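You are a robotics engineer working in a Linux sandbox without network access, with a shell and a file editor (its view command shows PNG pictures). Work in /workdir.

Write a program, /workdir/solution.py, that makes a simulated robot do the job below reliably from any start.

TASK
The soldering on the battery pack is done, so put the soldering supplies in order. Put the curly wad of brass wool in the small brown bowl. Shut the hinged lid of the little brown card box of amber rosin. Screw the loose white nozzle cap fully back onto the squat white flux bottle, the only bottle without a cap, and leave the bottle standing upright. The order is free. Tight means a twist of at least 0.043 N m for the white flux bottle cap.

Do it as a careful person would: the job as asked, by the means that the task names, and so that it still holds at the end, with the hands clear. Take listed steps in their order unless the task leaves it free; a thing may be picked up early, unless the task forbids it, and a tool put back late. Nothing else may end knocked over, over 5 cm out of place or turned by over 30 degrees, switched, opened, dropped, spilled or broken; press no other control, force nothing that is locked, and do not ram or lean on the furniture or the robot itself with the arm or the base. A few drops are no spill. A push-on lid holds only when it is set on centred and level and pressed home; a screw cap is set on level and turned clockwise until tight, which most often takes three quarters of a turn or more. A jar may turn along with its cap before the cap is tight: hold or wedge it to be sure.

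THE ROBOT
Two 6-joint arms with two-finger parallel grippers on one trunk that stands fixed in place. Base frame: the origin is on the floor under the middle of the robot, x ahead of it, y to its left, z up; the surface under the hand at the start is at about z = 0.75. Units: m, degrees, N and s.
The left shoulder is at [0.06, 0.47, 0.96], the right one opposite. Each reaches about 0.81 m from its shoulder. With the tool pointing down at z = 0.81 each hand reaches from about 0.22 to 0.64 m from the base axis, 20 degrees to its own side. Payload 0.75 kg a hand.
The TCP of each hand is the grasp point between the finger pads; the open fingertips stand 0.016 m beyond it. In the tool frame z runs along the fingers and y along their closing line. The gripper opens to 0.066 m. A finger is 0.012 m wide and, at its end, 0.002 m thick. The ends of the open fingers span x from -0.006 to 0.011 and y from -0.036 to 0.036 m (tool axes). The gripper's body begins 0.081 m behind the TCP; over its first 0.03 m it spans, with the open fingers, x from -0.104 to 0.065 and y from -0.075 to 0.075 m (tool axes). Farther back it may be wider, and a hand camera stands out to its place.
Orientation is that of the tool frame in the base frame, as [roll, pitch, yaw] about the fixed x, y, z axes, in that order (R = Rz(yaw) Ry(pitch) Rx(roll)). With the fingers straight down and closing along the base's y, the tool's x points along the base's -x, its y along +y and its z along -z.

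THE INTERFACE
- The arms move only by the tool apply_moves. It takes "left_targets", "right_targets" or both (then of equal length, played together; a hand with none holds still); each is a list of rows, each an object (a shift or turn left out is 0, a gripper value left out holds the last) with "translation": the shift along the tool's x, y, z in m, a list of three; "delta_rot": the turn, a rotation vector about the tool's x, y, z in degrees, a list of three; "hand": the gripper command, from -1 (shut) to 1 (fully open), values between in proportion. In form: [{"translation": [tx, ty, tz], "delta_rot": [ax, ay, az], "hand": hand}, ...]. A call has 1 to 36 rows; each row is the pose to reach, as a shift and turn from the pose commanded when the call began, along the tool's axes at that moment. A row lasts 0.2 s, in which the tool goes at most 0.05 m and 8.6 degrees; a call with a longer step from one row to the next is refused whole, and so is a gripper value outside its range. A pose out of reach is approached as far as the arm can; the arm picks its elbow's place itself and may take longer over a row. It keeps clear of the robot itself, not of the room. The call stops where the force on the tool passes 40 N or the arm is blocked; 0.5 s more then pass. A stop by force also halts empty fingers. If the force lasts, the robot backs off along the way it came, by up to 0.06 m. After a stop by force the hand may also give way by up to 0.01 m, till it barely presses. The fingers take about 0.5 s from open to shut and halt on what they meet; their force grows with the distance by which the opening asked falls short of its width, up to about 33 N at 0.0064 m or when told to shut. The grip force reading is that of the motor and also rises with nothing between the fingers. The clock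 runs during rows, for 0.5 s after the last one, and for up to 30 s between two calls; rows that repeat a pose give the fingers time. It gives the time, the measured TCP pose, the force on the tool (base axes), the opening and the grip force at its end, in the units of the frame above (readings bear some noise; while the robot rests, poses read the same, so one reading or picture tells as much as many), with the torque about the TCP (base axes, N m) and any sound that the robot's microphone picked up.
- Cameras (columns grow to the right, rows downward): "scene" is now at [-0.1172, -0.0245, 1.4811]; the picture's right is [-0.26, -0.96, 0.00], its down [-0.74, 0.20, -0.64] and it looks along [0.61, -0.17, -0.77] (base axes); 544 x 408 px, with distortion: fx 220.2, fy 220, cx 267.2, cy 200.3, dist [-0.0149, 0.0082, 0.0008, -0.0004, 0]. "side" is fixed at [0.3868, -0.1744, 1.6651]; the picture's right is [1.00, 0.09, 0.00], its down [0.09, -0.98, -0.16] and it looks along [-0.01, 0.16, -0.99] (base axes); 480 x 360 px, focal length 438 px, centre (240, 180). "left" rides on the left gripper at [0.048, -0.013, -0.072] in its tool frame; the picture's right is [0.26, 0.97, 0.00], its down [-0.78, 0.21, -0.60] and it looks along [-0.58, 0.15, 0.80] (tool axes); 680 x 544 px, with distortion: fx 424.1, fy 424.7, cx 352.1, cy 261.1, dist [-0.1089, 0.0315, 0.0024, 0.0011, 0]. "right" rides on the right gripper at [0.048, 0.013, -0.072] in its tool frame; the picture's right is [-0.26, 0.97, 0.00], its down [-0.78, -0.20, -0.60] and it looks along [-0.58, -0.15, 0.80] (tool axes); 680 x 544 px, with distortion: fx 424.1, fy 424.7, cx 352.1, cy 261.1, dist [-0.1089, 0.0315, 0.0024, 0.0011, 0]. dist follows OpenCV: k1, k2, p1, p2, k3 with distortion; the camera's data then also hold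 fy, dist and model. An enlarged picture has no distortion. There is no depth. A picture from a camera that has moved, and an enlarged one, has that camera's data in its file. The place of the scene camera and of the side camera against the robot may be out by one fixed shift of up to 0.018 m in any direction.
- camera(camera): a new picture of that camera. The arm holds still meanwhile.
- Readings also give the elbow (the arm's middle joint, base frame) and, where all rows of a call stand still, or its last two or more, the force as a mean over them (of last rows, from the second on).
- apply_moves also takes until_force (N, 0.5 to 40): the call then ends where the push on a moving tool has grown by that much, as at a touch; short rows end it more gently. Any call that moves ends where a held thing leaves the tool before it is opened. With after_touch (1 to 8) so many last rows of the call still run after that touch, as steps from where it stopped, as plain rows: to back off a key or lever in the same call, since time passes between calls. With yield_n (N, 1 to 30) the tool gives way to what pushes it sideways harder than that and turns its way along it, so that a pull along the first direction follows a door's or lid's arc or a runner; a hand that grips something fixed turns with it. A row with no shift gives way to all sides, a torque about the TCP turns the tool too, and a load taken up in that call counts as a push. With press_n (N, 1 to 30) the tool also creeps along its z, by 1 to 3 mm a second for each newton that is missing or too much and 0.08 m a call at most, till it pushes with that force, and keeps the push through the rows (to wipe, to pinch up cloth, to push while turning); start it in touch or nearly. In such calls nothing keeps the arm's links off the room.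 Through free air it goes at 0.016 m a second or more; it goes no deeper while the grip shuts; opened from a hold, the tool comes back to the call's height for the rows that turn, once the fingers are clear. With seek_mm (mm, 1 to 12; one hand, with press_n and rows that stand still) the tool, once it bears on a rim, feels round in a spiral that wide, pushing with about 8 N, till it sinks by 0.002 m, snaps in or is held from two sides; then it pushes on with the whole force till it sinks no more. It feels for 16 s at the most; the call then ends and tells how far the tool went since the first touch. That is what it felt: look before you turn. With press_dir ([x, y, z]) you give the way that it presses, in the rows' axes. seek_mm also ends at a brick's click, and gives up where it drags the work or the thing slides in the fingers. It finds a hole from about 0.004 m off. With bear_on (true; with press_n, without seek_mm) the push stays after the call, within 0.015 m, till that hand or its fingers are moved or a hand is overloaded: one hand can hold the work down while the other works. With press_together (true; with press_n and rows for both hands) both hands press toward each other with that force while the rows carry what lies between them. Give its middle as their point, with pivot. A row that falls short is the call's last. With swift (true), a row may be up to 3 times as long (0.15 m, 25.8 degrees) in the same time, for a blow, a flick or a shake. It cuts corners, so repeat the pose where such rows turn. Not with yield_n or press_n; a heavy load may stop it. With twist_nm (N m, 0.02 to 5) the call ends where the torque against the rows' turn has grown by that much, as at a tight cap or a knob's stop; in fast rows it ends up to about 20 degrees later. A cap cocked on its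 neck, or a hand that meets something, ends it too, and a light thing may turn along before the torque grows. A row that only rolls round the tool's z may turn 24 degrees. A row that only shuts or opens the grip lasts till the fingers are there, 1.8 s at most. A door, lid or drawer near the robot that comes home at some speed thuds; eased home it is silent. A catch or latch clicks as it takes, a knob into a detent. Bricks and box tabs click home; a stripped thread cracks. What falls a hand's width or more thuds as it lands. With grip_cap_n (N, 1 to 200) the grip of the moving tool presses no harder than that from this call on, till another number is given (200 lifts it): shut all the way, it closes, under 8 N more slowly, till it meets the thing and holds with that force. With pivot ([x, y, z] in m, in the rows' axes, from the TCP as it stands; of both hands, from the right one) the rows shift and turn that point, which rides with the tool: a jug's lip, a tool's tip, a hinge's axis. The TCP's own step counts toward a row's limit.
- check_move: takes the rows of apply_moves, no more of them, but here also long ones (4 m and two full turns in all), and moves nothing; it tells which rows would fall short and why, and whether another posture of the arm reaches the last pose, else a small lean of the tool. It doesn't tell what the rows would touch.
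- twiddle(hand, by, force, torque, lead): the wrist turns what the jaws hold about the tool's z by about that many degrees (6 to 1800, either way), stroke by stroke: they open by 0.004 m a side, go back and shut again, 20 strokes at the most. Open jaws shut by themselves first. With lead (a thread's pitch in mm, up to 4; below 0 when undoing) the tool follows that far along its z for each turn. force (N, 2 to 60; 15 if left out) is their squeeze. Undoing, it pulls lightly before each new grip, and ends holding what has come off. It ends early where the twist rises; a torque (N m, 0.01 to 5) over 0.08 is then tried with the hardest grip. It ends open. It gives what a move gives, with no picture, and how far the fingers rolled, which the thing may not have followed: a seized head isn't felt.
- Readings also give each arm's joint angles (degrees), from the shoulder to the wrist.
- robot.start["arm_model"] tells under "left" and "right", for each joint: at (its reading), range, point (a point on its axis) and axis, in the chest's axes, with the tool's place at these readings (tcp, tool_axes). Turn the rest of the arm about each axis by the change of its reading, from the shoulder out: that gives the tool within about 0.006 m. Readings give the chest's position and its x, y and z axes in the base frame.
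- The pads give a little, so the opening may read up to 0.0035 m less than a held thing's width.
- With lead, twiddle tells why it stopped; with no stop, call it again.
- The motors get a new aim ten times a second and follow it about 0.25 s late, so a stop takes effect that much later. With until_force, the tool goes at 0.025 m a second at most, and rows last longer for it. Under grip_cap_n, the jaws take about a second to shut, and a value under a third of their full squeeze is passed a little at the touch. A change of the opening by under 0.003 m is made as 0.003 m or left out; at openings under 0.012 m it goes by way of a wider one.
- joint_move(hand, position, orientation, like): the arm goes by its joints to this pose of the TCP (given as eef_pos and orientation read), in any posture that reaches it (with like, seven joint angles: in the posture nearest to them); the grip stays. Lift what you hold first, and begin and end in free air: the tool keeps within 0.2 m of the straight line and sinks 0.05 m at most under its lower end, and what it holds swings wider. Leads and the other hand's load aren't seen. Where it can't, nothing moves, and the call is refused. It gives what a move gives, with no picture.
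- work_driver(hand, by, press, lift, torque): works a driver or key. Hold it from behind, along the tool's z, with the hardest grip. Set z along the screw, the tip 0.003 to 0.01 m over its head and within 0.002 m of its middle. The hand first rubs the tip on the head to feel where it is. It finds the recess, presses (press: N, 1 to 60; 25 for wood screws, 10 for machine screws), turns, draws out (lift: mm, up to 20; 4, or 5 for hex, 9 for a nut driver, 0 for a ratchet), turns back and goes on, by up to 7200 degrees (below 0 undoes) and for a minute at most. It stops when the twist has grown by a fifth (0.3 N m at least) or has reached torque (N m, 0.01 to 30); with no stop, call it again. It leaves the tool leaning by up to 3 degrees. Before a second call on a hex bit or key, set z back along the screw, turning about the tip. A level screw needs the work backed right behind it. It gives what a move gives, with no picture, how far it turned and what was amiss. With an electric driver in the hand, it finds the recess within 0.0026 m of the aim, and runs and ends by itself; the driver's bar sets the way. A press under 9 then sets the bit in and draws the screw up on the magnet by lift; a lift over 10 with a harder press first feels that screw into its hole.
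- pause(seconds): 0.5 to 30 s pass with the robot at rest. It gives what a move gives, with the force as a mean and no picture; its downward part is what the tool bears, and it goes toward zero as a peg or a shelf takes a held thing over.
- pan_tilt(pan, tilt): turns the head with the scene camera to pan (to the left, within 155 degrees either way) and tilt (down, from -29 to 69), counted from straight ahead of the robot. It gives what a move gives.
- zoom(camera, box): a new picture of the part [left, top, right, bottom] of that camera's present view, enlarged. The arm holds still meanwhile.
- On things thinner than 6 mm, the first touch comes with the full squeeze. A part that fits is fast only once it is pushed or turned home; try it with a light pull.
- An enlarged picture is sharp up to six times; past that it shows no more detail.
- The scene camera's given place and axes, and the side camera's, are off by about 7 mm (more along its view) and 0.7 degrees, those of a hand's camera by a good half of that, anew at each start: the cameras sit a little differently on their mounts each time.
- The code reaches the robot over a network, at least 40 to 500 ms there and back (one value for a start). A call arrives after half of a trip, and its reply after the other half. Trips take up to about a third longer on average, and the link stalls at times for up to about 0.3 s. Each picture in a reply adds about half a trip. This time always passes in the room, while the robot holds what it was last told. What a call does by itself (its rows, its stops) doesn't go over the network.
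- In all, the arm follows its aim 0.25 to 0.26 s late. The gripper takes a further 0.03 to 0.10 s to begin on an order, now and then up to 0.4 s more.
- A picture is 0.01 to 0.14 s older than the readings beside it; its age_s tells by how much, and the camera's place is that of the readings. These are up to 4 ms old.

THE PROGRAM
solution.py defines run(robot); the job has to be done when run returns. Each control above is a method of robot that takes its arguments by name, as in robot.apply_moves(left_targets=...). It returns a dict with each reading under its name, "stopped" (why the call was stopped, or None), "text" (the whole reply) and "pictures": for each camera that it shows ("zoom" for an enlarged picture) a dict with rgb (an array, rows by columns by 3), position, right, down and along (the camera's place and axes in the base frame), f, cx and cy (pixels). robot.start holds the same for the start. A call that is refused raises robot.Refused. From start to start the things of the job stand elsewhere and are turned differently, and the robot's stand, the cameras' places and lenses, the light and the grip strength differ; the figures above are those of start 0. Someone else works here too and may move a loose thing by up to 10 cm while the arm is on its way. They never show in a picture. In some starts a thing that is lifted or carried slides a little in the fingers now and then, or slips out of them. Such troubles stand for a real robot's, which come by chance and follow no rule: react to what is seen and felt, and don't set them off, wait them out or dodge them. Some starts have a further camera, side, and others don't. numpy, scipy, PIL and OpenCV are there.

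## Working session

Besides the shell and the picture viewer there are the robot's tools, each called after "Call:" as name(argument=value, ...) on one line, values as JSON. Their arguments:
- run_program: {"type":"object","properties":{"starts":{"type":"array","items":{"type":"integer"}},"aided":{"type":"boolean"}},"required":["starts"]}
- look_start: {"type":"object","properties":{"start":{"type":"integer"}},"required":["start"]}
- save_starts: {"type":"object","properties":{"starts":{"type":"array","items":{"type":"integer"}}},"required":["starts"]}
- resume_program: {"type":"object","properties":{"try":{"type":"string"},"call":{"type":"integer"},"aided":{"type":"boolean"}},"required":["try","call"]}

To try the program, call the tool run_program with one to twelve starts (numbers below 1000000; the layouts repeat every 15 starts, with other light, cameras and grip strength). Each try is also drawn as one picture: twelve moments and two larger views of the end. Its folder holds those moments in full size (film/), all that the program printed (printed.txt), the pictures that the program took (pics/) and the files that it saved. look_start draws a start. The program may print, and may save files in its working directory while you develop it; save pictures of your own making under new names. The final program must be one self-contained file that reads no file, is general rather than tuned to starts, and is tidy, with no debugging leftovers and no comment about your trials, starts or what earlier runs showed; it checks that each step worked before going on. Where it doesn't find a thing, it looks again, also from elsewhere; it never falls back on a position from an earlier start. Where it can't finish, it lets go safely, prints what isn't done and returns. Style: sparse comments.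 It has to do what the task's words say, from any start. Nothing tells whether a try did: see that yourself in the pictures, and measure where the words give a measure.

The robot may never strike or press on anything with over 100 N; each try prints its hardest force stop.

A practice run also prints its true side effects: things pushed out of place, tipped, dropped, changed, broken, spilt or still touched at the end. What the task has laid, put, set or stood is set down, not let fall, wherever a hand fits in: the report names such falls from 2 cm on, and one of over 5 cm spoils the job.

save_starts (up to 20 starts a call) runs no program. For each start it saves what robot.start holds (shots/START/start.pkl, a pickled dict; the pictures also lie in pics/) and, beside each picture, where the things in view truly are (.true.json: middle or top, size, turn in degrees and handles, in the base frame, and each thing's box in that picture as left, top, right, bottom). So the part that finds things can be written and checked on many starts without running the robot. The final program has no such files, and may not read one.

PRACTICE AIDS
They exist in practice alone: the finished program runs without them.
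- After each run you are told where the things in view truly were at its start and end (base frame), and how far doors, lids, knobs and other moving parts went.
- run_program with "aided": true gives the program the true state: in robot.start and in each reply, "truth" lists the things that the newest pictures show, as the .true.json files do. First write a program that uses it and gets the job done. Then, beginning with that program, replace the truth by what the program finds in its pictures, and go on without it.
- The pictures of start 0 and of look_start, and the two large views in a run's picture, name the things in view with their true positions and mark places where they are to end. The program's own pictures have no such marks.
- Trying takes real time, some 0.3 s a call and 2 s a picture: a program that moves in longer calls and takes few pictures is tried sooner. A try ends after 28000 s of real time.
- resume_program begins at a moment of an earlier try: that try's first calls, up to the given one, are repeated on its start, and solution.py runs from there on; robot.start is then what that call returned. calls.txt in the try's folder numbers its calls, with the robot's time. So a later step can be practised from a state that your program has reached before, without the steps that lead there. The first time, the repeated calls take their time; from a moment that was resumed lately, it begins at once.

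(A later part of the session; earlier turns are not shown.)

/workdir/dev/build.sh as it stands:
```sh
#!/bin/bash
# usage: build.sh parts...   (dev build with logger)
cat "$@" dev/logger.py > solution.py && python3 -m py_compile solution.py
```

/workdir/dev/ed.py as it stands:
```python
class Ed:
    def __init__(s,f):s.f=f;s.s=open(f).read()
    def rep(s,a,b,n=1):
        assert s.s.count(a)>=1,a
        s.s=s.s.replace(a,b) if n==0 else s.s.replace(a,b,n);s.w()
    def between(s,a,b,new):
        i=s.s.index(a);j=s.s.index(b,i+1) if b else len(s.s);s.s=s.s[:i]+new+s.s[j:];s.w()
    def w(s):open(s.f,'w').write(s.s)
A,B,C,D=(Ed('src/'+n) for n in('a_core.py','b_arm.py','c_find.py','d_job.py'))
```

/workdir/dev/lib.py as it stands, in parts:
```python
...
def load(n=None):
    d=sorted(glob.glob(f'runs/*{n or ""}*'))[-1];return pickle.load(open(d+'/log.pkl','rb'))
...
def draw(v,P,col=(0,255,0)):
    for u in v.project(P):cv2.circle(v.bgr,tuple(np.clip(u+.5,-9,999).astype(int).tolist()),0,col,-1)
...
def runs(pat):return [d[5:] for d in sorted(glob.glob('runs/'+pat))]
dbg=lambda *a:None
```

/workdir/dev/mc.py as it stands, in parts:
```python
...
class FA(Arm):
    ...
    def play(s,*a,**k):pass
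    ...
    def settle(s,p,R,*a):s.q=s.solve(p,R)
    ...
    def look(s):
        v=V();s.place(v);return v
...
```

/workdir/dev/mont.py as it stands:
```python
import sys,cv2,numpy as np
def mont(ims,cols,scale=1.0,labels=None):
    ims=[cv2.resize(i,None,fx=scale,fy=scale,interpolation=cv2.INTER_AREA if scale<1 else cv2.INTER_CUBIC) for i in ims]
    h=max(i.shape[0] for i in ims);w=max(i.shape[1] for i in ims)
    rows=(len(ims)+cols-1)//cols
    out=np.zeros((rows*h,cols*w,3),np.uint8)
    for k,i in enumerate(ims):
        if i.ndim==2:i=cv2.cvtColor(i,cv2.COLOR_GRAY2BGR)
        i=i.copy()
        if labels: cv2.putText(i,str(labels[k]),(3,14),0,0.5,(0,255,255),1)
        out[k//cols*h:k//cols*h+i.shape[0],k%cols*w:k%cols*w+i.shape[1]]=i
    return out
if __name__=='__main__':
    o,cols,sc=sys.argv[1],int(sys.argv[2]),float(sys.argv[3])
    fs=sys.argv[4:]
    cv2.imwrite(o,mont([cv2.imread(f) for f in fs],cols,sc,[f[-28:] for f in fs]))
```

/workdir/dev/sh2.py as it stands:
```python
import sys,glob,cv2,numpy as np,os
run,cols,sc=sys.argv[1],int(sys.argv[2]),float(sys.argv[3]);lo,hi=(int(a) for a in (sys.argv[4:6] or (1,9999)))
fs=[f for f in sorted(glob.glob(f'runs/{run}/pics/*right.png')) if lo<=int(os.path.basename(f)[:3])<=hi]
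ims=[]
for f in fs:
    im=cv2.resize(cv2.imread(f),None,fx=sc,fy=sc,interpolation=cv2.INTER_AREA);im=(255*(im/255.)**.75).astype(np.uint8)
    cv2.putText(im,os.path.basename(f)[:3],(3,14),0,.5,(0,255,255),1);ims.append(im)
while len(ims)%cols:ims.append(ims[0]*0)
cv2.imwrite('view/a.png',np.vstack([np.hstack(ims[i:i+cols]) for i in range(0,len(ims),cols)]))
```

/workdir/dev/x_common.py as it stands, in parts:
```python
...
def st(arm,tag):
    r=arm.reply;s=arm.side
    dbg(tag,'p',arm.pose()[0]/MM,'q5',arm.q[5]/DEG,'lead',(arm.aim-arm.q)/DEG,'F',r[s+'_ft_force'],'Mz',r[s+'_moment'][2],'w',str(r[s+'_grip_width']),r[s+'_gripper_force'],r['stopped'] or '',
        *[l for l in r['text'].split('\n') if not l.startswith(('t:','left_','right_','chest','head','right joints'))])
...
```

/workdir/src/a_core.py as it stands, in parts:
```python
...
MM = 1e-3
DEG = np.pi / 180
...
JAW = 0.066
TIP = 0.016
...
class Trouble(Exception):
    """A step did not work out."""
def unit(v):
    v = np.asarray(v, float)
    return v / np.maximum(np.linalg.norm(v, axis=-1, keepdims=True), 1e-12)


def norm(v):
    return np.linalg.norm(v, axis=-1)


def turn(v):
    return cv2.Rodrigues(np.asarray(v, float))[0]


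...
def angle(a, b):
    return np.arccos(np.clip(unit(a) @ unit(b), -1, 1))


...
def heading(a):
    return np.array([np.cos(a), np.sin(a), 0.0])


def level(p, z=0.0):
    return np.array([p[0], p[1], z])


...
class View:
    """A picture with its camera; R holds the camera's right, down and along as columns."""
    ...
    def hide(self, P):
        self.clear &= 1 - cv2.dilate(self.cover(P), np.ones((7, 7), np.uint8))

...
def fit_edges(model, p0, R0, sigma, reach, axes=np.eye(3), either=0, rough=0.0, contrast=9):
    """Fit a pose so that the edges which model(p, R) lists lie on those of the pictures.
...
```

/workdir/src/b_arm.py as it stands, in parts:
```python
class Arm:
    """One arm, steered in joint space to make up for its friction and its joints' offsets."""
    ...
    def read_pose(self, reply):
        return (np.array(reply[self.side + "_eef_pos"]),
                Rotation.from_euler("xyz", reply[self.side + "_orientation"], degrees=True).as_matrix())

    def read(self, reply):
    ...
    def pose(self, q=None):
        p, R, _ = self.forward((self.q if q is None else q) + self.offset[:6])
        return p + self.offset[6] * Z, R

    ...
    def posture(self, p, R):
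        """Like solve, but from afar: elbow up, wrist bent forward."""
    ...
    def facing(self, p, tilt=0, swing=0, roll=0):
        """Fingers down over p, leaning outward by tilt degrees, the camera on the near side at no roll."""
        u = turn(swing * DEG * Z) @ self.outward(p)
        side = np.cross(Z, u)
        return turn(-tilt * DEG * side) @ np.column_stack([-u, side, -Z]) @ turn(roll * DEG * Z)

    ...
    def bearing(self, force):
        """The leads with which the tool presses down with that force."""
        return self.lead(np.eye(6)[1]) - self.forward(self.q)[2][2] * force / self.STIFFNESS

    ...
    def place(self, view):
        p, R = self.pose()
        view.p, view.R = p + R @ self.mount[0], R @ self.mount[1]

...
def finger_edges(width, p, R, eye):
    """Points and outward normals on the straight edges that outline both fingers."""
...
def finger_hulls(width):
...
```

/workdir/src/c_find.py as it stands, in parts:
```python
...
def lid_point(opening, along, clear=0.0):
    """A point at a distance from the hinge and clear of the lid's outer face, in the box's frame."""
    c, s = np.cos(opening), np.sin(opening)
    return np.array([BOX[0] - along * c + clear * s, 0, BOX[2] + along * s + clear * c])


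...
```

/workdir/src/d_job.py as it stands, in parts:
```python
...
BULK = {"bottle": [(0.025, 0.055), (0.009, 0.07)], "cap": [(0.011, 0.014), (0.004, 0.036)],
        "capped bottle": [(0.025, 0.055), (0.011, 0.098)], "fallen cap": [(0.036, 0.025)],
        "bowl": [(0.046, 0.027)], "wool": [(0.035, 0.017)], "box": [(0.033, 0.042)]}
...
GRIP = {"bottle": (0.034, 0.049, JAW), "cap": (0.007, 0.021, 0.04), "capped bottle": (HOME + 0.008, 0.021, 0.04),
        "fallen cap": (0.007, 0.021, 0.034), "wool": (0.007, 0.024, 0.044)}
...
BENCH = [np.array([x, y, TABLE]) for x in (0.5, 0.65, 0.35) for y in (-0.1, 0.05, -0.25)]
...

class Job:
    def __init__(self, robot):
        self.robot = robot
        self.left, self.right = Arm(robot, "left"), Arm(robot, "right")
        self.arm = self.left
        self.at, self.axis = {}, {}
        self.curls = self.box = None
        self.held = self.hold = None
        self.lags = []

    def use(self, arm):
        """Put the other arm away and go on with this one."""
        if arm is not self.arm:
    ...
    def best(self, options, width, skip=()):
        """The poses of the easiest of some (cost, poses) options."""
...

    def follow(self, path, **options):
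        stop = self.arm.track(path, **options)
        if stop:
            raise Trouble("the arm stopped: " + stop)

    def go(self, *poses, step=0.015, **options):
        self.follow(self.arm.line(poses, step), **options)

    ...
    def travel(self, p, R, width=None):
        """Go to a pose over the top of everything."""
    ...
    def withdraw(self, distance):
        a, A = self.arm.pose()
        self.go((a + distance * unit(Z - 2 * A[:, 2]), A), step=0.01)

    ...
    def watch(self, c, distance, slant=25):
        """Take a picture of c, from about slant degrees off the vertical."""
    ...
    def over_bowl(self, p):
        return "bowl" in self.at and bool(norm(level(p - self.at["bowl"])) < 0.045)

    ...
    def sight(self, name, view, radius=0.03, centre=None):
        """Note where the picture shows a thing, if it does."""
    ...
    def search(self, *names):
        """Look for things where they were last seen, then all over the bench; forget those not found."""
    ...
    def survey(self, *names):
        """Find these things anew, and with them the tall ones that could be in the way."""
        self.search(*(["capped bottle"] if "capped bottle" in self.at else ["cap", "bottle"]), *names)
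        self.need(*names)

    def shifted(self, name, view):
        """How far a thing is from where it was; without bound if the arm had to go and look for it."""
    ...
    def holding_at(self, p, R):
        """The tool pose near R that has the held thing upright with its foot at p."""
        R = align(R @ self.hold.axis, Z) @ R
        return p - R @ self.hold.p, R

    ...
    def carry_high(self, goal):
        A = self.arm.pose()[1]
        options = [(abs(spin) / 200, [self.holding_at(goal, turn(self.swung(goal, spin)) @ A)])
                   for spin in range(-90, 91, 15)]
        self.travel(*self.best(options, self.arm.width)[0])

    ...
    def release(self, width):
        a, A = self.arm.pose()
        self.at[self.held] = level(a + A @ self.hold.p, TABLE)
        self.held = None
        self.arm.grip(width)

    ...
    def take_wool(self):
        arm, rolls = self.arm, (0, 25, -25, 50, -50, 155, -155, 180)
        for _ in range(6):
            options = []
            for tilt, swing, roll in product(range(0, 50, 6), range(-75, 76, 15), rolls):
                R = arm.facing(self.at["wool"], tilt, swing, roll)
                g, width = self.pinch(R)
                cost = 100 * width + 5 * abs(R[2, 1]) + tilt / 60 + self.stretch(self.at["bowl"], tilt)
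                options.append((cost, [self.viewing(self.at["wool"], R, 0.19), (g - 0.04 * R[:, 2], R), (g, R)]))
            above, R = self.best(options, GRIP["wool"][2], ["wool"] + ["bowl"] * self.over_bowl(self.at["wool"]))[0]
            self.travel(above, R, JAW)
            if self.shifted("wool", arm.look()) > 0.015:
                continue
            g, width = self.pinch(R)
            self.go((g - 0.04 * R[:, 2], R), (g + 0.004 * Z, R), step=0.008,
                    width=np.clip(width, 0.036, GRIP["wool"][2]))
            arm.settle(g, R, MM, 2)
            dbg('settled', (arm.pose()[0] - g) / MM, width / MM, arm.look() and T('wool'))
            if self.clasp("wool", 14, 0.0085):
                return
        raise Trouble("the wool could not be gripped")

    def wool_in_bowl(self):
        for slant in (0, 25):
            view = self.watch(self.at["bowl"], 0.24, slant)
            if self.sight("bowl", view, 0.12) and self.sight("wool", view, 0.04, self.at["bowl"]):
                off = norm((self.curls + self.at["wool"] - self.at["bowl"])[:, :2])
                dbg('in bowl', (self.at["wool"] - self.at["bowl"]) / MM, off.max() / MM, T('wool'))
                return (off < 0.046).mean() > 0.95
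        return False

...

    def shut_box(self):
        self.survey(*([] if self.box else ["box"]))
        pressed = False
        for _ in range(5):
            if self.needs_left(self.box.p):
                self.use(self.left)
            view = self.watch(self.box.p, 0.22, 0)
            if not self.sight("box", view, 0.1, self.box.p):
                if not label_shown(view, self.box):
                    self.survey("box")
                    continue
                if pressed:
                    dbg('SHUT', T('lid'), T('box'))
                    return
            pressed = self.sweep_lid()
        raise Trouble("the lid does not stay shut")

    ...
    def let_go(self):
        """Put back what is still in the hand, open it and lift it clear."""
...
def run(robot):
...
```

```bash
cd /workdir; ls runs/040_start238/pics | grep right.png | cut -c1-3 | tr '\n' ' '; python3 dev/sh2.py 040_start238 5 0.4 30 150
```

```text
000 008 012 017 022 028 032 036 047 049 061 064 068 072 078 083 087 092 104 108 124 129 134 137 146 149 158 167 170 175 178 181 190 193 197 200 202 204 210 215 218 222 224 228 234 239 243 246 248 256 258 260 291 293 295 313 316 319 322 326 329 333 344 347 350 353 356 359 363 366 369 372 379 382 387 391 394 397 400 403 407 410 413 416 419 422 425 433 436 440 444 447 450 454 457 460 463 466 469 472 475 478 486 489 493 497 500 503 507 510 513 516 519 522 525 528 531 539 542 545 548 551 554 557 560 563 567 570 573 576 579 586 589 593 598 601 604 614 617 620 623 626 630 633 636 
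```

View /workdir/view/a.png

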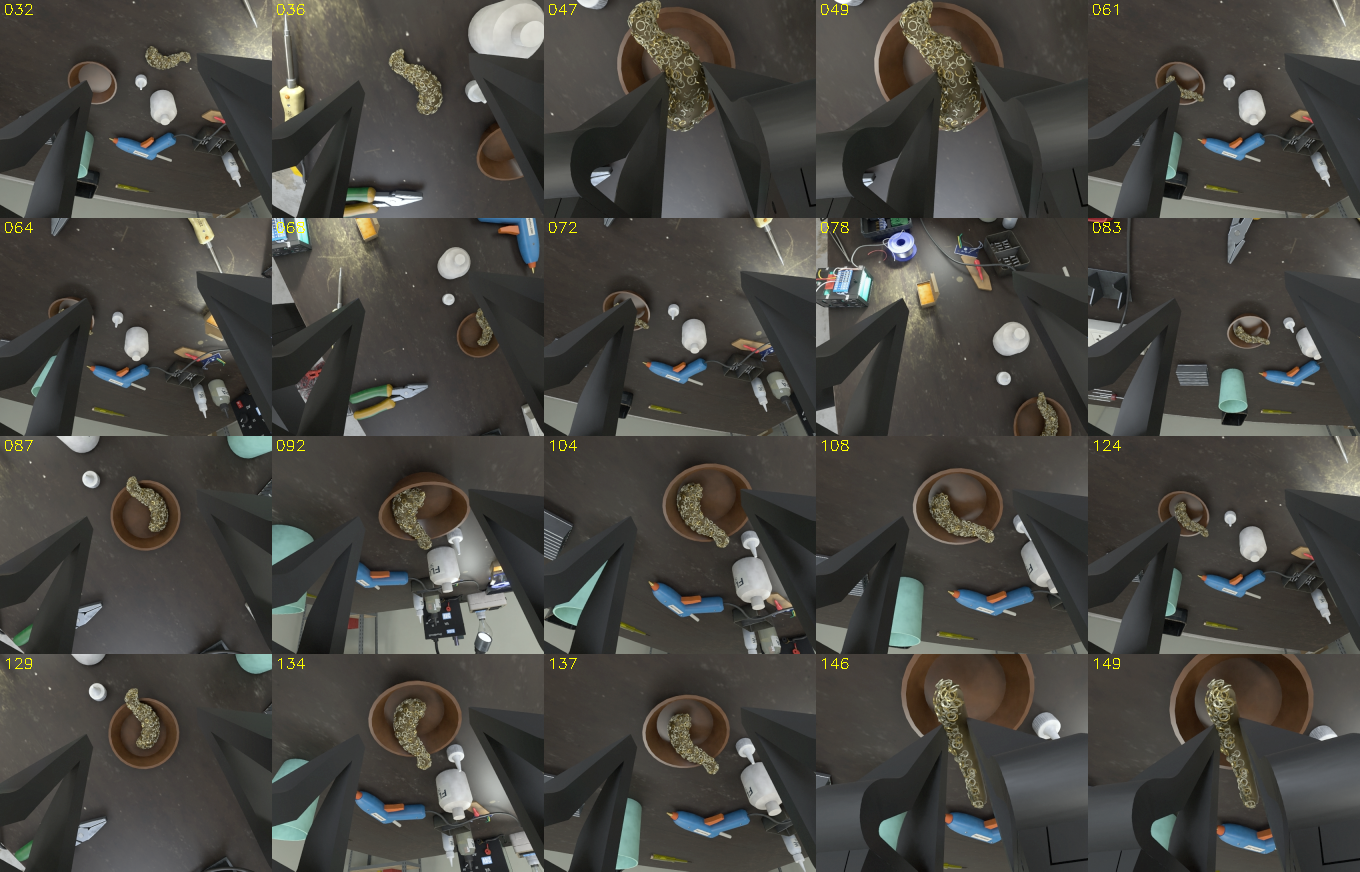

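```bash
cd /workdir && sed -n 30,62p runs/040_start238/calls.txt | tr '\n' ';'; echo; for n in 036 047 049 061; do cut -c1-170 runs/040_start238/pics/${n}_right.json; echo; done; python3 - <<'E'
import cv2,numpy as np
ids='047 049 087 175 178 181 190 193 200 202 204 215 218 222 224 239 243 246 248 636'.split()
ims=[]
for n in ids:
    im=cv2.resize(cv2.imread(f'runs/040_start238/pics/{n}_right.png'),None,fx=.4,fy=.4,interpolation=cv2.INTER_AREA);im=(255*(im/255.)**.75).astype(np.uint8);cv2.putText(im,n,(3,14),0,.5,(0,255,255),1);ims.append(im)
cv2.imwrite('view/a.png',np.vstack([np.hstack(ims[i:i+5]) for i in range(0,20,5)]))
E
ls runs/040_start238/film
```

```text
30 57.2 s apply_moves;31 58.3 s apply_moves;32 59.3 s apply_moves;33 61.0 s apply_moves;34 63.0 s apply_moves;35 65.6 s apply_moves;36 65.9 s camera;37 67.4 s apply_moves;38 67.7 s camera;39 70.4 s apply_moves;40 71.8 s apply_moves;41 72.8 s apply_moves;42 73.9 s apply_moves;43 76.1 s apply_moves;44 77.1 s apply_moves;45 78.2 s joint_move;46 83.0 s apply_moves;47 83.2 s camera;48 85.2 s apply_moves;49 86.7 s apply_moves;50 87.0 s camera;51 88.2 s apply_moves;52 93.0 s apply_moves;53 93.2 s camera;54 94.6 s apply_moves;55 99.5 s apply_moves;56 99.8 s camera;57 101.0 s apply_moves;58 106.0 s apply_moves;59 107.7 s apply_moves;60 108.0 s camera;61 109.3 s apply_moves;62 114.4 s apply_moves;
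{"position": [0.503, -0.04, 0.9377], "right": [0.9458, -0.3144, -0.0816], "down": [-0.2651, -0.8922, 0.3656], "along": [-0.1878, -0.3242, -0.9272], "f": 424.1, "cx": 352.

{"position": [0.5975, -0.1854, 0.9057], "right": [0.8532, -0.5168, -0.0703], "down": [-0.4625, -0.812, 0.356], "along": [-0.2411, -0.2712, -0.9318], "f": 424.1, "cx": 352

{"position": [0.602, -0.1894, 0.8929], "right": [0.8533, -0.5166, -0.0713], "down": [-0.4617, -0.812, 0.3572], "along": [-0.2424, -0.2718, -0.9313], "f": 424.1, "cx": 352

{"position": [0.3884, -0.1747, 1.0375], "right": [-0.3458, 0.9359, 0.068], "down": [0.7619, 0.2377, 0.6025], "along": [0.5477, 0.2602, -0.7952], "f": 424.1, "cx": 352.1, 

00_0s.png
01_37s.png
02_72s.png
03_106s.png
04_152s.png
05_212s.png
06_298s.png
07_416s.png
08_571s.png
09_668s.png
10_781s.png
11_886s.png
```

View /workdir/view/a.png

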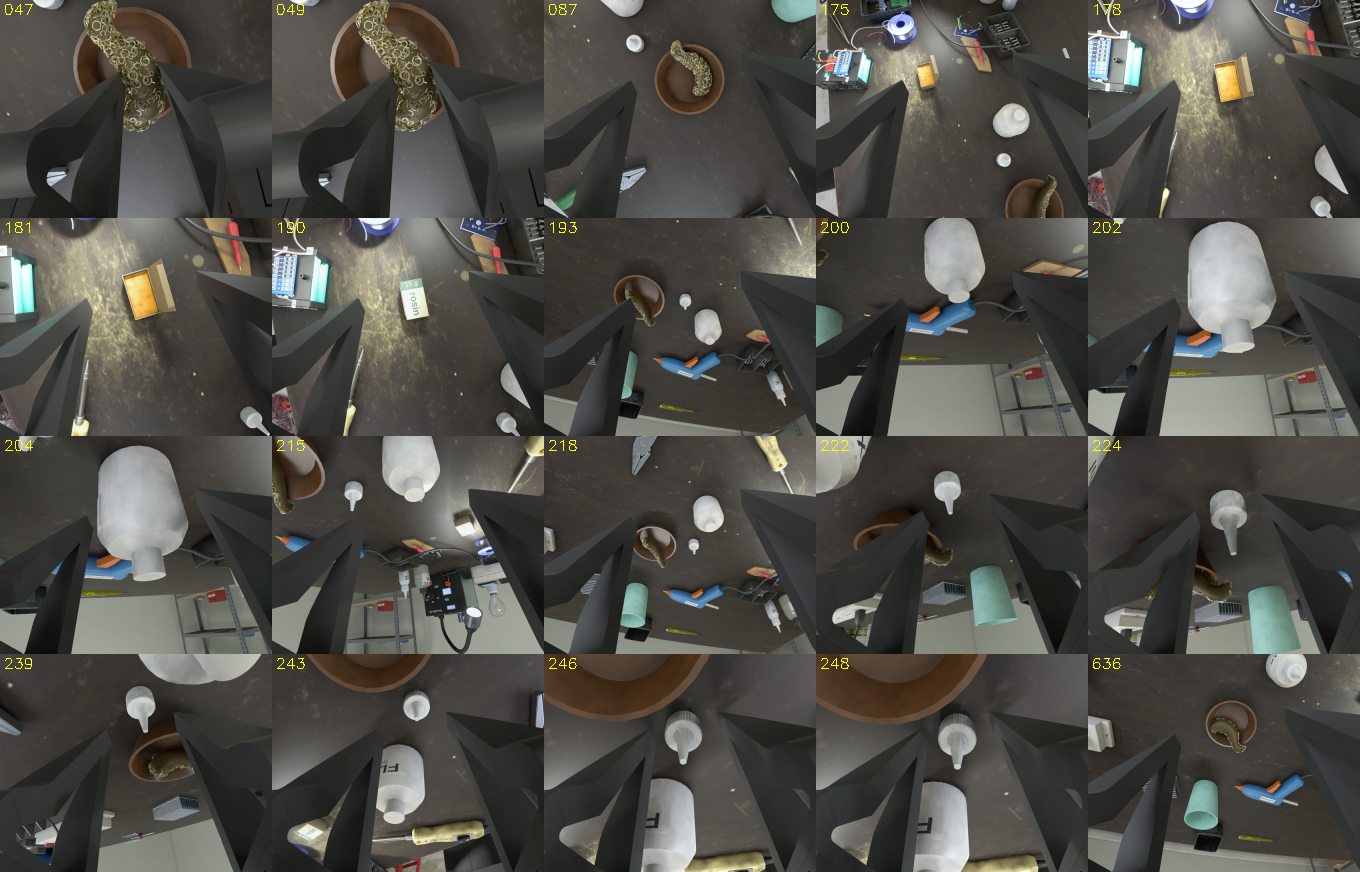

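```bash
cd /workdir && sed -n 1,30p runs/040_start238/calls.txt | tr '\n' ';'; echo; echo; sed -n 62,135p runs/040_start238/calls.txt | sed 's/ s apply_moves//' | tr '\n' ';'; echo; echo; sed -n 24,56p runs/037_start226/calls.txt | sed 's/ s apply_moves//'| tr '\n' ';'; echo; sed -n 19,45p runs/037_start226/dbg.txt | cut -c1-200; ls runs/037_start226/pics | grep right.png | cut -c1-3 | head -16| tr '\n' ' '
```

```text
1 0.9 s apply_moves;2 2.0 s joint_move;3 5.2 s apply_moves;4 7.5 s joint_move;5 8.5 s apply_moves;6 9.6 s apply_moves;7 9.9 s camera;8 11.0 s apply_moves;9 12.2 s apply_moves;10 12.4 s camera;11 13.7 s apply_moves;12 18.7 s apply_moves;13 19.6 s apply_moves;14 19.9 s camera;15 21.6 s apply_moves;16 26.5 s apply_moves;17 30.1 s apply_moves;18 30.3 s camera;19 31.6 s apply_moves;20 36.6 s apply_moves;21 40.6 s apply_moves;22 40.8 s camera;23 42.3 s apply_moves;24 44.7 s apply_moves;25 45.0 s camera;26 47.5 s apply_moves;27 52.4 s apply_moves;28 52.7 s camera;29 56.3 s apply_moves;30 57.2 s apply_moves;

62 114.4;63 115.9;64 116.2 s camera;65 117.7;66 122.2;67 122.5 s camera;68 124.0;69 129.0;70 132.6;71 132.8 s camera;72 135.9;73 137.1;74 138.1;75 139.1;76 141.6;77 142.5;78 143.7;79 145.9;80 148.3;81 148.5 s camera;82 150.3;83 152.4;84 152.7 s camera;85 156.3;86 157.3;87 158.5;88 159.4;89 161.4;90 163.3;91 164.7;92 165.6;93 166.8;94 168.6;95 169.5;96 170.6 s joint_move;97 172.3;98 172.6 s camera;99 174.6;100 179.5;101 183.5;102 183.8 s camera;103 185.2;104 190.3;105 192.6;106 192.9 s camera;107 194.6;108 197.0;109 197.2 s camera;110 200.8;111 201.8;112 202.8;113 203.8;114 206.0;115 208.1;116 210.1;117 210.4 s camera;118 211.9;119 212.2 s camera;120 214.4;121 215.3;122 216.5;123 218.5;124 219.8;125 224.8;126 226.0;127 226.3 s camera;128 227.9;129 228.8;130 229.8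;131 230.8;132 231.7;133 236.7;134 240.7;135 240.9 s camera;

24 40.4;25 40.5 s camera;26 42.4;27 43.8;28 44.0 s camera;29 45.7;30 50.1;31 50.3 s camera;32 53.5;33 54.4;34 54.5 s camera;35 55.5;36 56.9;37 59.0;38 62.3;39 62.4 s camera;40 63.8;41 63.9 s camera;42 66.4;43 66.6 s camera;44 67.6;45 68.7;46 70.6;47 71.8;48 76.7;49 81.6;50 86.5;51 86.7 s camera;52 87.7;53 92.6;54 96.1;55 96.2 s camera;56 97.8;
[25] bowl 0.74 [ 0.54 -0.31  0.78]
[25] sight bowl 0.22 [ 543.97 -309.59  750.  ] [  -1. -200.] [[0.54, -0.311, 0.764], 156.0, 0]
[25] wool 0.45
[25] sight wool 0.22 False False [[0.482, -0.034, 0.758], 9.0, 0]
[25] best 0.14 [46.23 22.27 78.32 -5.71 79.99  1.37]
[28] wool 1.11
[28] sight wool 0.22 [484.  -36.5 750. ] [-16.   63.5] [[0.482, -0.034, 0.758], 9.0, 0]
[28] best 5.36 [  50.43   46.98   59.56  -20.67   62.28 -104.24]
[31] wool 1.51
[31] sight wool 0.03 [491. -38. 750.] [ 7.  -1.5] [[0.482, -0.034, 0.758], 9.0, 0]
[34] settled [0.29 0.71 1.51] 38.95 [[0.482, -0.034, 0.758], 9.0, 0]
[36] clasp p [477.75 -39.7  770.92] q5 -98.9 lead [-0.01 -1.67 -0.34  0.01 -0.17 -0.09] F [1.1, 2.6, 0.3] Mz -0.12 w 0.0207 12.7 
[36] best 0.01 [ 27.64  33.37  91.86 -25.96  45.69 -91.76]
[39] bowl 0.9 [ 0.54 -0.32  0.78]
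[39] sight bowl 0.03 [ 542.97 -315.59  750.  ] [-1. -6.] [[0.54, -0.311, 0.764], 156.0, 0]
[41] bowl 0.88 [ 0.54 -0.32  0.78]
[41] sight bowl 0.03 [ 542.97 -315.59  750.  ] [0. 0.] [[0.54, -0.311, 0.764], 156.0, 0]
[42] wool down p [ 533.32 -310.34  786.46] q5 -89.85 lead [ 0.11  0.18 -0.07 -0.15 -0.33  0.26] F [0.3, -0.6, 8.0] Mz -0.18 w 0.0189 12.5 
[43] [[0.54, -0.302, 0.771], -6.0, 17] [[0.539, -0.307, 0.764], 157.0, 0]
[46] best 0.37 [ 15.61  21.14  96.7   14.93  40.62 119.79]
[51] bowl 0.87 [ 0.54 -0.31  0.78]
[51] sight bowl 0.12 [ 544.97 -310.59  750.  ] [2. 5.] [[0.54, -0.307, 0.764], 157.0, 0]
[51] wool 1.13
[51] wool 1.22
[51] sight wool 0.04 [ 543.47 -307.09  761.  ] [-1.5  3.5] [[0.535, -0.305, 0.77], -25.0, 48]
[51] in bowl [-1.5  3.5 11. ] 44.1 [[0.535, -0.305, 0.77], -25.0, 48]
[51] STEP shut_box
000 008 011 017 022 027 031 035 039 042 049 051 053 064 069 073 
```

```bash
cd /workdir && cat > dev/t34.py <<'E'
exec(open('dev/lib.py').read())
import re
rows=[]
for r in runs('02[2-8]*')+runs('03[02357]*'):
    try:txt=open(f'runs/{r}/dbg.txt').read();L=pickle.load(open(f'runs/{r}/log.pkl','rb'))
    except Exception:continue
    m=re.search(r'\[(\d+)\] wool down.*F \[.*, (.*)\] Mz \S+ w (\S+)',txt)
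    if not m:continue
    i=int(m[1])
    def tr(k):return {t['name']:t for t in L[k][2].get('truth',[])}
    cams=[k for k in range(len(L)) if {'brass wool wad','brown scrap bowl'}<=tr(k).keys()]
    try:ks=[max(k for k in cams if k<i and L[k][0]=='camera'),min(k for k in cams if k>i),min(k for k in cams if k>i+4)]
    except ValueError:continue
    o=[]
    for k in ks:
        w,b=tr(k)['brass wool wad'],tr(k)['brown scrap bowl'];d=np.array(w['centre'])-b['centre'];d=d@turn(w['yaw']*DEG*Z)
        o+=[d[0]/MM,d[1]/MM,w['centre'][2]/MM-750,w['tilt']]
    mv=norm(np.array(tr(ks[2])['brown scrap bowl']['centre'])-tr(ks[0])['brown scrap bowl']['centre'])/MM
    rows.append(o+[mv,float(m[2]),float(m[3])/MM]);
    if r>='028':print(r[:3],r[9:],*['%4.0f'%a+(' |' if j%4==3 else '') for j,a in enumerate(rows[-1])])
rows=np.array(rows);print(len(rows));print(rows.mean(0));print(rows.std(0));print(w,b)
E
python3 dev/t34.py
```

```text
028 135   -5   -2   41    5 |   -3   -3   22   17 |   -3   -2   20   23 |    2    6   23
028 136   -4    6   41    0 |   -2    2   21    7 |   -4    0   19   40 |    4   11   21
028 137   -3    4   42    1 |   -3    1   22    0 |   -3    1   22    1 |    2    9   22
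028 138   -6    5   45    2 |   -5    4   22   17 |   -5   -1   19   45 |    1    7   20
028 139   -3    6   42    1 |    1    3   22    1 |    1    3   22    1 |    7    5   22
028 140  -12    5   45    7 |  -11    2   24   22 |   -5   -1   20   47 |    0    8   18
028 141   -5    5   44    1 |   -3    3   22   13 |   -6   -1   20   47 |    2    5   22
028 142   -3    3   44    1 |   -3    1   22    1 |   -3    1   22    1 |    4    7   22
028 143   -7   -4   40    5 |   -6   -3   26    3 |   -1    0   20   44 |    4   15   22
028 144   -3    2   40    0 |   -3    1   22    1 |   -2    2   22    2 |    5    8   21
028 145   -2   -3   42    1 |   -3   -1   23    4 |   -1    1   22    3 |    4    9   22
028 146   -3   -9   41   12 |   -2   -9   23   21 |   -6  -10   22   29 |    0   12   22
030 147   -3    6   43    0 |   -5    9   26   15 |   -3    1   19   40 |    1    9   22
030 148    3   -6   39   12 |    1   -5   22   24 |   -1   -6   22   29 |    0    6   21
030 149   -5    2   42    4 |    1    1   22    4 |    1    1   23    4 |    3    8   23
030 150   -6   -0   40    0 |   -5   -1   24    1 |   -5   -3   22   56 |    1   11   22
030 151   -2    4   42    1 |   -0    4   20   13 |   -5   -0   20   49 |    2    9   21
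030 152   -4    4   41    1 |   -2    1   21    1 |   -3    1   22    2 |    3   10   22
030 153    0   -1   43    0 |   -1    1   21    1 |   -1    1   21    1 |    2    7   22
030 154   -5    3   43    0 |   -2    1   22    1 |   -2    1   22    1 |    4    6   22
030 155   -2   -3   42    0 |   -2    1   21    0 |   -1    1   21    1 |    2    8   22
030 156   -7    7   42    0 |   -7    6   24   20 |   -5    1   20   35 |    0   10   22
030 157   -3    4   41    0 |   -3    2   22    1 |   -4   -1   22   43 |    3   10   22
030 158   -6   -1   41    0 |   -7   -2   25    3 |   -5   -5   22   58 |    1   10   22
032 204   -3    6   40    1 |   -2    2   22    4 |   -3    1   19   38 |    4    9   20
032 205    1   -1   42    4 |   -1    2   21    4 |   -3    1   20   44 |    5    7   22
033 160   -3   -2   43    1 |   -1   -1   20   15 |   -1   -2   20   22 |    3    7   22
033 170   -9   -2   45    4 |   -6   -2   25   12 |   -1   -0   20   44 |    0    8   22
033 173   -7   -4   40    0 |   -8   -2   26    4 |   -6   -4   21   52 |    6   11   22
035 161    1   -4   42    1 |    0   -5   24   17 |   -1   -6   22   29 |    0    7   22
035 163    0   -7   43    5 |   -2   -7   23   21 |   -5   -9   22   29 |    0   10   22
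035 174   -2    4   42    2 |   -2    1   21    3 |   -2    2   22    4 |    2    7   22
035 175   -2   -1   44    3 |   -2    0   22    5 |   -2   -0   20   44 |    3    8   23
035 177   -4    1   44    1 |   -3    1   22    1 |   -3    1   22    2 |    2    8   23
035 179   -6    1   39    6 |   -2   -1   23    6 |   -2   -1   23    7 |    1    9   22
037 226   -2    7   40    4 |    0    5   21   17 |   -5   -0   20   48 |    4    8   19
57
[-3.21  0.81 41.98  2.19 -2.58  0.39 22.4   6.75 -2.85 -0.42 21.25 22.16  2.36  8.54 21.86]
[ 2.75  3.79  1.54  2.68  2.31  2.95  1.4   7.29  1.8   2.63  1.23 19.56  1.71  1.95  1.  ]
{'name': 'brass wool wad', 'centre': [0.535, -0.305, 0.77], 'size': [0.056, 0.067, 0.016], 'yaw': -25.0, 'tilt': 48, 'foot_top_z': [0.732, 0.808]} {'name': 'brown scrap bowl', 'centre': [0.54, -0.307, 0.764], 'size': [0.09, 0.09, 0.027], 'yaw': 157.0, 'tilt': 0, 'foot_top_z': [0.75, 0.777]}
```

Call:
save_starts(starts=[238])

```text
shots/238: start.pkl, pics/000_scene.true.json, pics/000_right.true.json, pics/000_left.true.json, pics/000_side.true.json
```

```bash
cd /workdir && cat > dev/replay.py <<'E'
# rebuild calibrated views of an unaided run (needs shots/START/start.pkl)
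exec(open('dev/lib.py').read())
import json,os
T=lambda n:None
def replay(run,widths={}):
    class Rb:start=pickle.load(open(f'shots/{run.split("start")[1]}/start.pkl','rb'))
    job=Job(Rb);arm=job.arm=job.right;nom=Arm(Rb,'right')
    v=View(Rb.start['pictures']['right']);p,R=arm.read_pose(Rb.start);eye,axes=(v.p-p)@R,R.T@v.R
    fs=sorted(glob.glob(f'runs/{run}/pics/*right.png'))[1:]
    def load(f):
        pic=json.load(open(f[:-3]+'json'));pic['rgb']=cv2.imread(f)[...,::-1];v=View(pic);v.bgr=cv2.imread(f);return v
    shots=[(load(f),w) for f,w in zip(fs,(.036,JAW))]
    for v,_ in shots:v.p,v.R=eye,axes
    model=lambda a,B:[(v,-v.white,*finger_edges(w,a,B,eye)) for v,w in shots]
    fit=fit_edges(model,np.zeros(3),np.eye(3),[5*MM]*3+[.1*DEG]*3,60);fit=fit_edges(model,fit.p,fit.R,[5*MM]*3+[.5*DEG]*3,12)
    arm.mount=((eye-fit.p)@fit.R,fit.R.T@axes);print('mount',fit.score)
    for f in fs[2:]:
        n=int(os.path.basename(f).split('_')[0]);v=load(f)
        R=v.R@axes.T;arm.q=nom.posture(v.p-R@eye,R);v.p,v.R=arm.mount
        for h in finger_hulls(widths.get(n,JAW)):v.hide(h)
        arm.place(v);yield n,v,job
E
cat > dev/t35.py <<'E'
exec(open('dev/replay.py').read())
ims=[]
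for n,v,job in replay('040_start238',{47:.022,49:.022}):
    if n<=32:
        for k in('cap','bottle','bowl','wool'):job.sight(k,v,.22,BENCH[0])
    if n==36:job.sight('wool',v)
    if n in(47,49):print(job.sight('bowl',v))
    if n==87:
        print(job.sight('bowl',v,.12),job.sight('wool',v,.04,job.at['bowl']));off=norm((job.curls+job.at['wool']-job.at['bowl'])[:,:2]);print((off<.046).mean(),off.max(),(job.at['wool']-job.at['bowl'])/MM)
    if n in(36,49,87):
        draw(v,job.at['bowl']+.027*Z+.045*np.array([heading(a) for a in np.arange(0,6.3,.01)]))
        if n!=49:draw(v,job.curls+job.at['wool'],(0,0,255))
        ims.append(v.bgr[:400,130:560]);print(n,{k:a/MM for k,a in job.at.items()},job.arm.pose()[0]/MM)
    if n>87:break
cv2.imwrite('view/a.png',np.hstack(ims))
E
sleep 20; python3 dev/t35.py
```

```text
mount 1.0
36 {'cap': array([ 532.11, -110.98,  750.  ]), 'bottle': array([559.63, -54.75, 750.  ]), 'bowl': array([ 560., -197.,  750.]), 'wool': array([470. , -88.5, 750. ])} [480.64 -65.62 850.21]
True
True
49 {'cap': array([ 532.11, -110.98,  750.  ]), 'bottle': array([559.63, -54.75, 750.  ]), 'bowl': array([ 564., -199.,  750.]), 'wool': array([470. , -88.5, 750. ])} [ 575.32 -208.13  804.93]
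True True
0.9513661202185792 0.05288667128870941 [11.  11.5 11. ]
87 {'cap': array([ 532.11, -110.98,  750.  ]), 'bottle': array([559.63, -54.75, 750.  ]), 'bowl': array([ 564., -198.,  750.]), 'wool': array([ 575. , -186.5,  761. ])} [ 557.18 -197.22  905.68]
```

View /workdir/view/a.png

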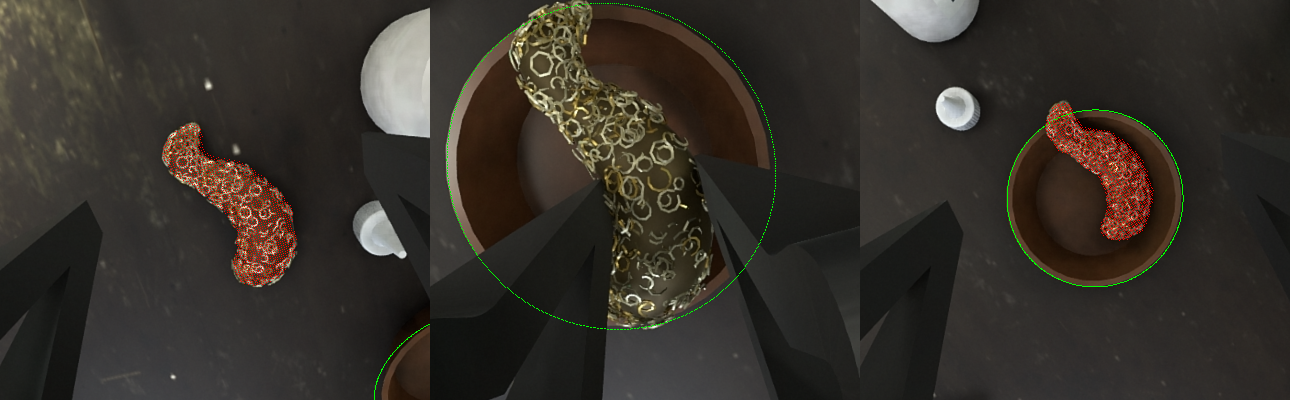

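```bash
cd /workdir && grep -h "in bowl" runs/02[4-9]*/dbg.txt runs/03*/dbg.txt | sed 's/.*in bowl \[[^]]*\] //' | awk '{print $1}' | sort -n | tr '\n' ' '; cp -r src dev/src_bak_040; python3 - <<'E'
exec(open('dev/ed.py').read())
D.between("    def wool_in_bowl(self):","    def shut_box(self):",'''    def lower_wool(self):
        arm = self.arm
        for _ in range(5):
            self.carry_high(self.at["bowl"] + 0.045 * Z)
            R = arm.pose()[1]
            if self.shifted("bowl", arm.look()) < 0.015:
                self.go(self.holding_at(self.at["bowl"] + 0.033 * Z, R), step=0.006)
                if self.shifted("bowl", arm.look()) < 0.005:
                    break
        else:
            raise Trouble("the bowl does not stay put")
        arm.settle(*self.holding_at(self.at["bowl"] + 0.03 * Z, R), 2 * MM, 3)
        self.go(self.holding_at(self.at["bowl"] + 0.013 * Z, R), step=0.004)
        st(arm, 'wool down'); dbg(arm.look() and T('wool'), T('bowl'))
        self.release(arm.width + 0.016)
        self.withdraw(0.05)

    def overhang(self):
        """The points of the wool that stick out of the bowl, counted from the bowl's middle."""
        for slant in (0, 25):
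            view = self.watch(self.at["bowl"], 0.24, slant)
            if (self.sight("bowl", view, 0.12) and self.sight("wool", view, 0.04, self.at["bowl"])
                    and self.over_bowl(self.at["wool"])):
                off = (self.curls + self.at["wool"] - self.at["bowl"]) * (1, 1, 0)
                dbg('in bowl', (self.at["wool"] - self.at["bowl"]) / MM, norm(off).max() / MM, (norm(off) > 0.046).sum(), T('wool'), T('bowl'))
                return off[norm(off) > BULK["bowl"][0][0]]
        raise Trouble("it is not seen in the bowl")

    def tuck_in(self, overhang):
        """Push the end of the wool that lies on the rim inward with the shut fingers."""
        out = unit(overhang[norm(overhang) > norm(overhang).max() - 0.006].mean(0))
        behind = norm(overhang).max() + 0.016
        way = [self.at["bowl"] + r * out + z * Z for r, z in ((behind, 0.06), (behind, 0.031), (0.041, 0.031),
                                                              (0.048, 0.06))]
        poses = self.best(self.strokes(way, out, 0), 0, ["bowl", "wool"])
        self.travel(*poses[0], 0)
        self.go(poses[1], step=0.006)
        self.arm.settle(*poses[1], MM, 3)
        st(self.arm, 'tuck'); dbg((self.arm.pose()[0] - poses[1][0]) / MM)
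        self.go(*poses[2:], step=0.004)

    def stow_wool(self):
        self.survey("bowl", "wool")
        if not self.over_bowl(self.at["wool"]):
            self.take_wool()
            self.lower_wool()
        while len(overhang := self.overhang()) > 0.01 * len(self.curls):
            if self.tucks >= 4:
                raise Trouble("one end stays on the rim")
            self.tucks += 1
            self.tuck_in(overhang)

    # The rosin box

    def sweep_lid(self):
        """Draw one fingertip along the lid's arc from behind, and press the lid down."""
        arm, width = self.arm, 0.024
        arc = np.array([(0.033, 0, 0.06), (0.033, 0, 0.033), lid_point(90 * DEG, 0.02),
                        *(lid_point(a * DEG, 0.02, 0.002) for a in (70, 50, 30, 15, 0))])
        options = self.strokes(self.box.p + arc @ self.box.R.T, self.box.R[:, 0], width)
        above, R = self.best(options, width, ["box", "wool"])[0]
        self.travel(above + self.box.R @ (-0.025, 0, 0.025), R, JAW)
        view = arm.look()
        if angle(view.p - self.box.p, Z) < 25 * DEG:
            self.sight("box", view)
        poses = stroke(self.box.p + arc @ self.box.R.T, self.box.R[:, 0], width, R)
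        self.go(poses[0], step=0.008, width=width)
        self.go(*poses[1:], step=0.004)
        arm.play([arm.q + arm.bearing(3)] * 3)
        st(arm, 'lid'); dbg('LID', (arm.pose()[0] - poses[-1][0]) / MM, R[2, 0])
        p = arm.pose()[0]
        self.go((p + 0.03 * Z, R), step=0.008)
        return p[2] - poses[-1][0][2] < 0.006

''')
D.rep('''class Job:
''','''def stroke(way, side, width, R):
    """The tool poses that take the fingertip on that side along a way."""
    tip = R @ (0.003, np.sign(R[:, 1] @ side) * width / 2, TIP)
    return [(p - tip, R) for p in way]


class Job:
''')
D.rep('''    def follow(self, path, **options):
''','''    def strokes(self, way, side, width):
        """The options for a stroke with the fingers' flat faces toward that side."""
        options = []
        for tilt, swing, roll in product(range(5, 61, 5), range(-60, 61, 15), range(-170, 181, 10)):
            R = self.arm.facing(way[-1], tilt, swing, roll)
            askew = np.arccos(min(1, abs(R[:, 1] @ side))) / DEG
            if askew < 45:
                # The gripper's long side is better kept to the right, away from the lamp.
                options.append((tilt / 80 + (askew / 20) ** 2 + 0.5 * (R[1, 0] < 0), stroke(way, side, width, R)))
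        return options

    def follow(self, path, **options):
''')
D.rep('''        self.lags = []

    def use''','''        self.lags = []
        self.tucks = 0

    def use''')
D.rep('''self.best(options, GRIP["wool"][2], ["wool"] + ["bowl"] * self.over_bowl(self.at["wool"]))[0]''','''self.best(options, GRIP["wool"][2], ["wool"])[0]''')
E
cat > dev/f6.py <<'E'


def run(robot):
    job = Job(robot)
    job.use(job.right)
    k = int(robot.start['right_eef_pos'][0] * 1e4) % 4
    take = job.take_wool
    def take2():
        take()
        far = job.curls[norm(job.curls - job.curls.mean(0)).argmax()]
        d = unit(level(far)) * (0.013, 0.02, -0.012, 0.016)[k]
        print('offset', k)
        job.hold.p = job.hold.p - (d + 0.006 * Z) @ job.arm.pose()[1]
        job.take_wool = take
    job.take_wool = take2
    for _ in range(3):
        try:
            job.stow_wool(); break
        except (Trouble, robot.Refused) as trouble:
            print('TROUBLE', trouble); dbg('TROUBLE', trouble); job.let_go()
    print('tucks', job.tucks)
E
dev/build.sh src/*.py dev/x_common.py dev/f6.py
```

```text
39.66 40.26 40.46 40.82 40.85 41.11 41.19 41.44 41.48 41.79 42.15 42.19 42.19 42.2 42.3 42.45 42.58 42.64 42.72 42.76 42.94 42.95 42.95 42.95 43.01 43.01 43.17 43.17 43.19 43.27 43.27 43.32 43.42 43.57 43.57 43.83 43.93 44.05 44.1 44.1 44.15 44.2 44.29 44.6 44.78 46.69 47.17 47.76 48.51 66.84 
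```

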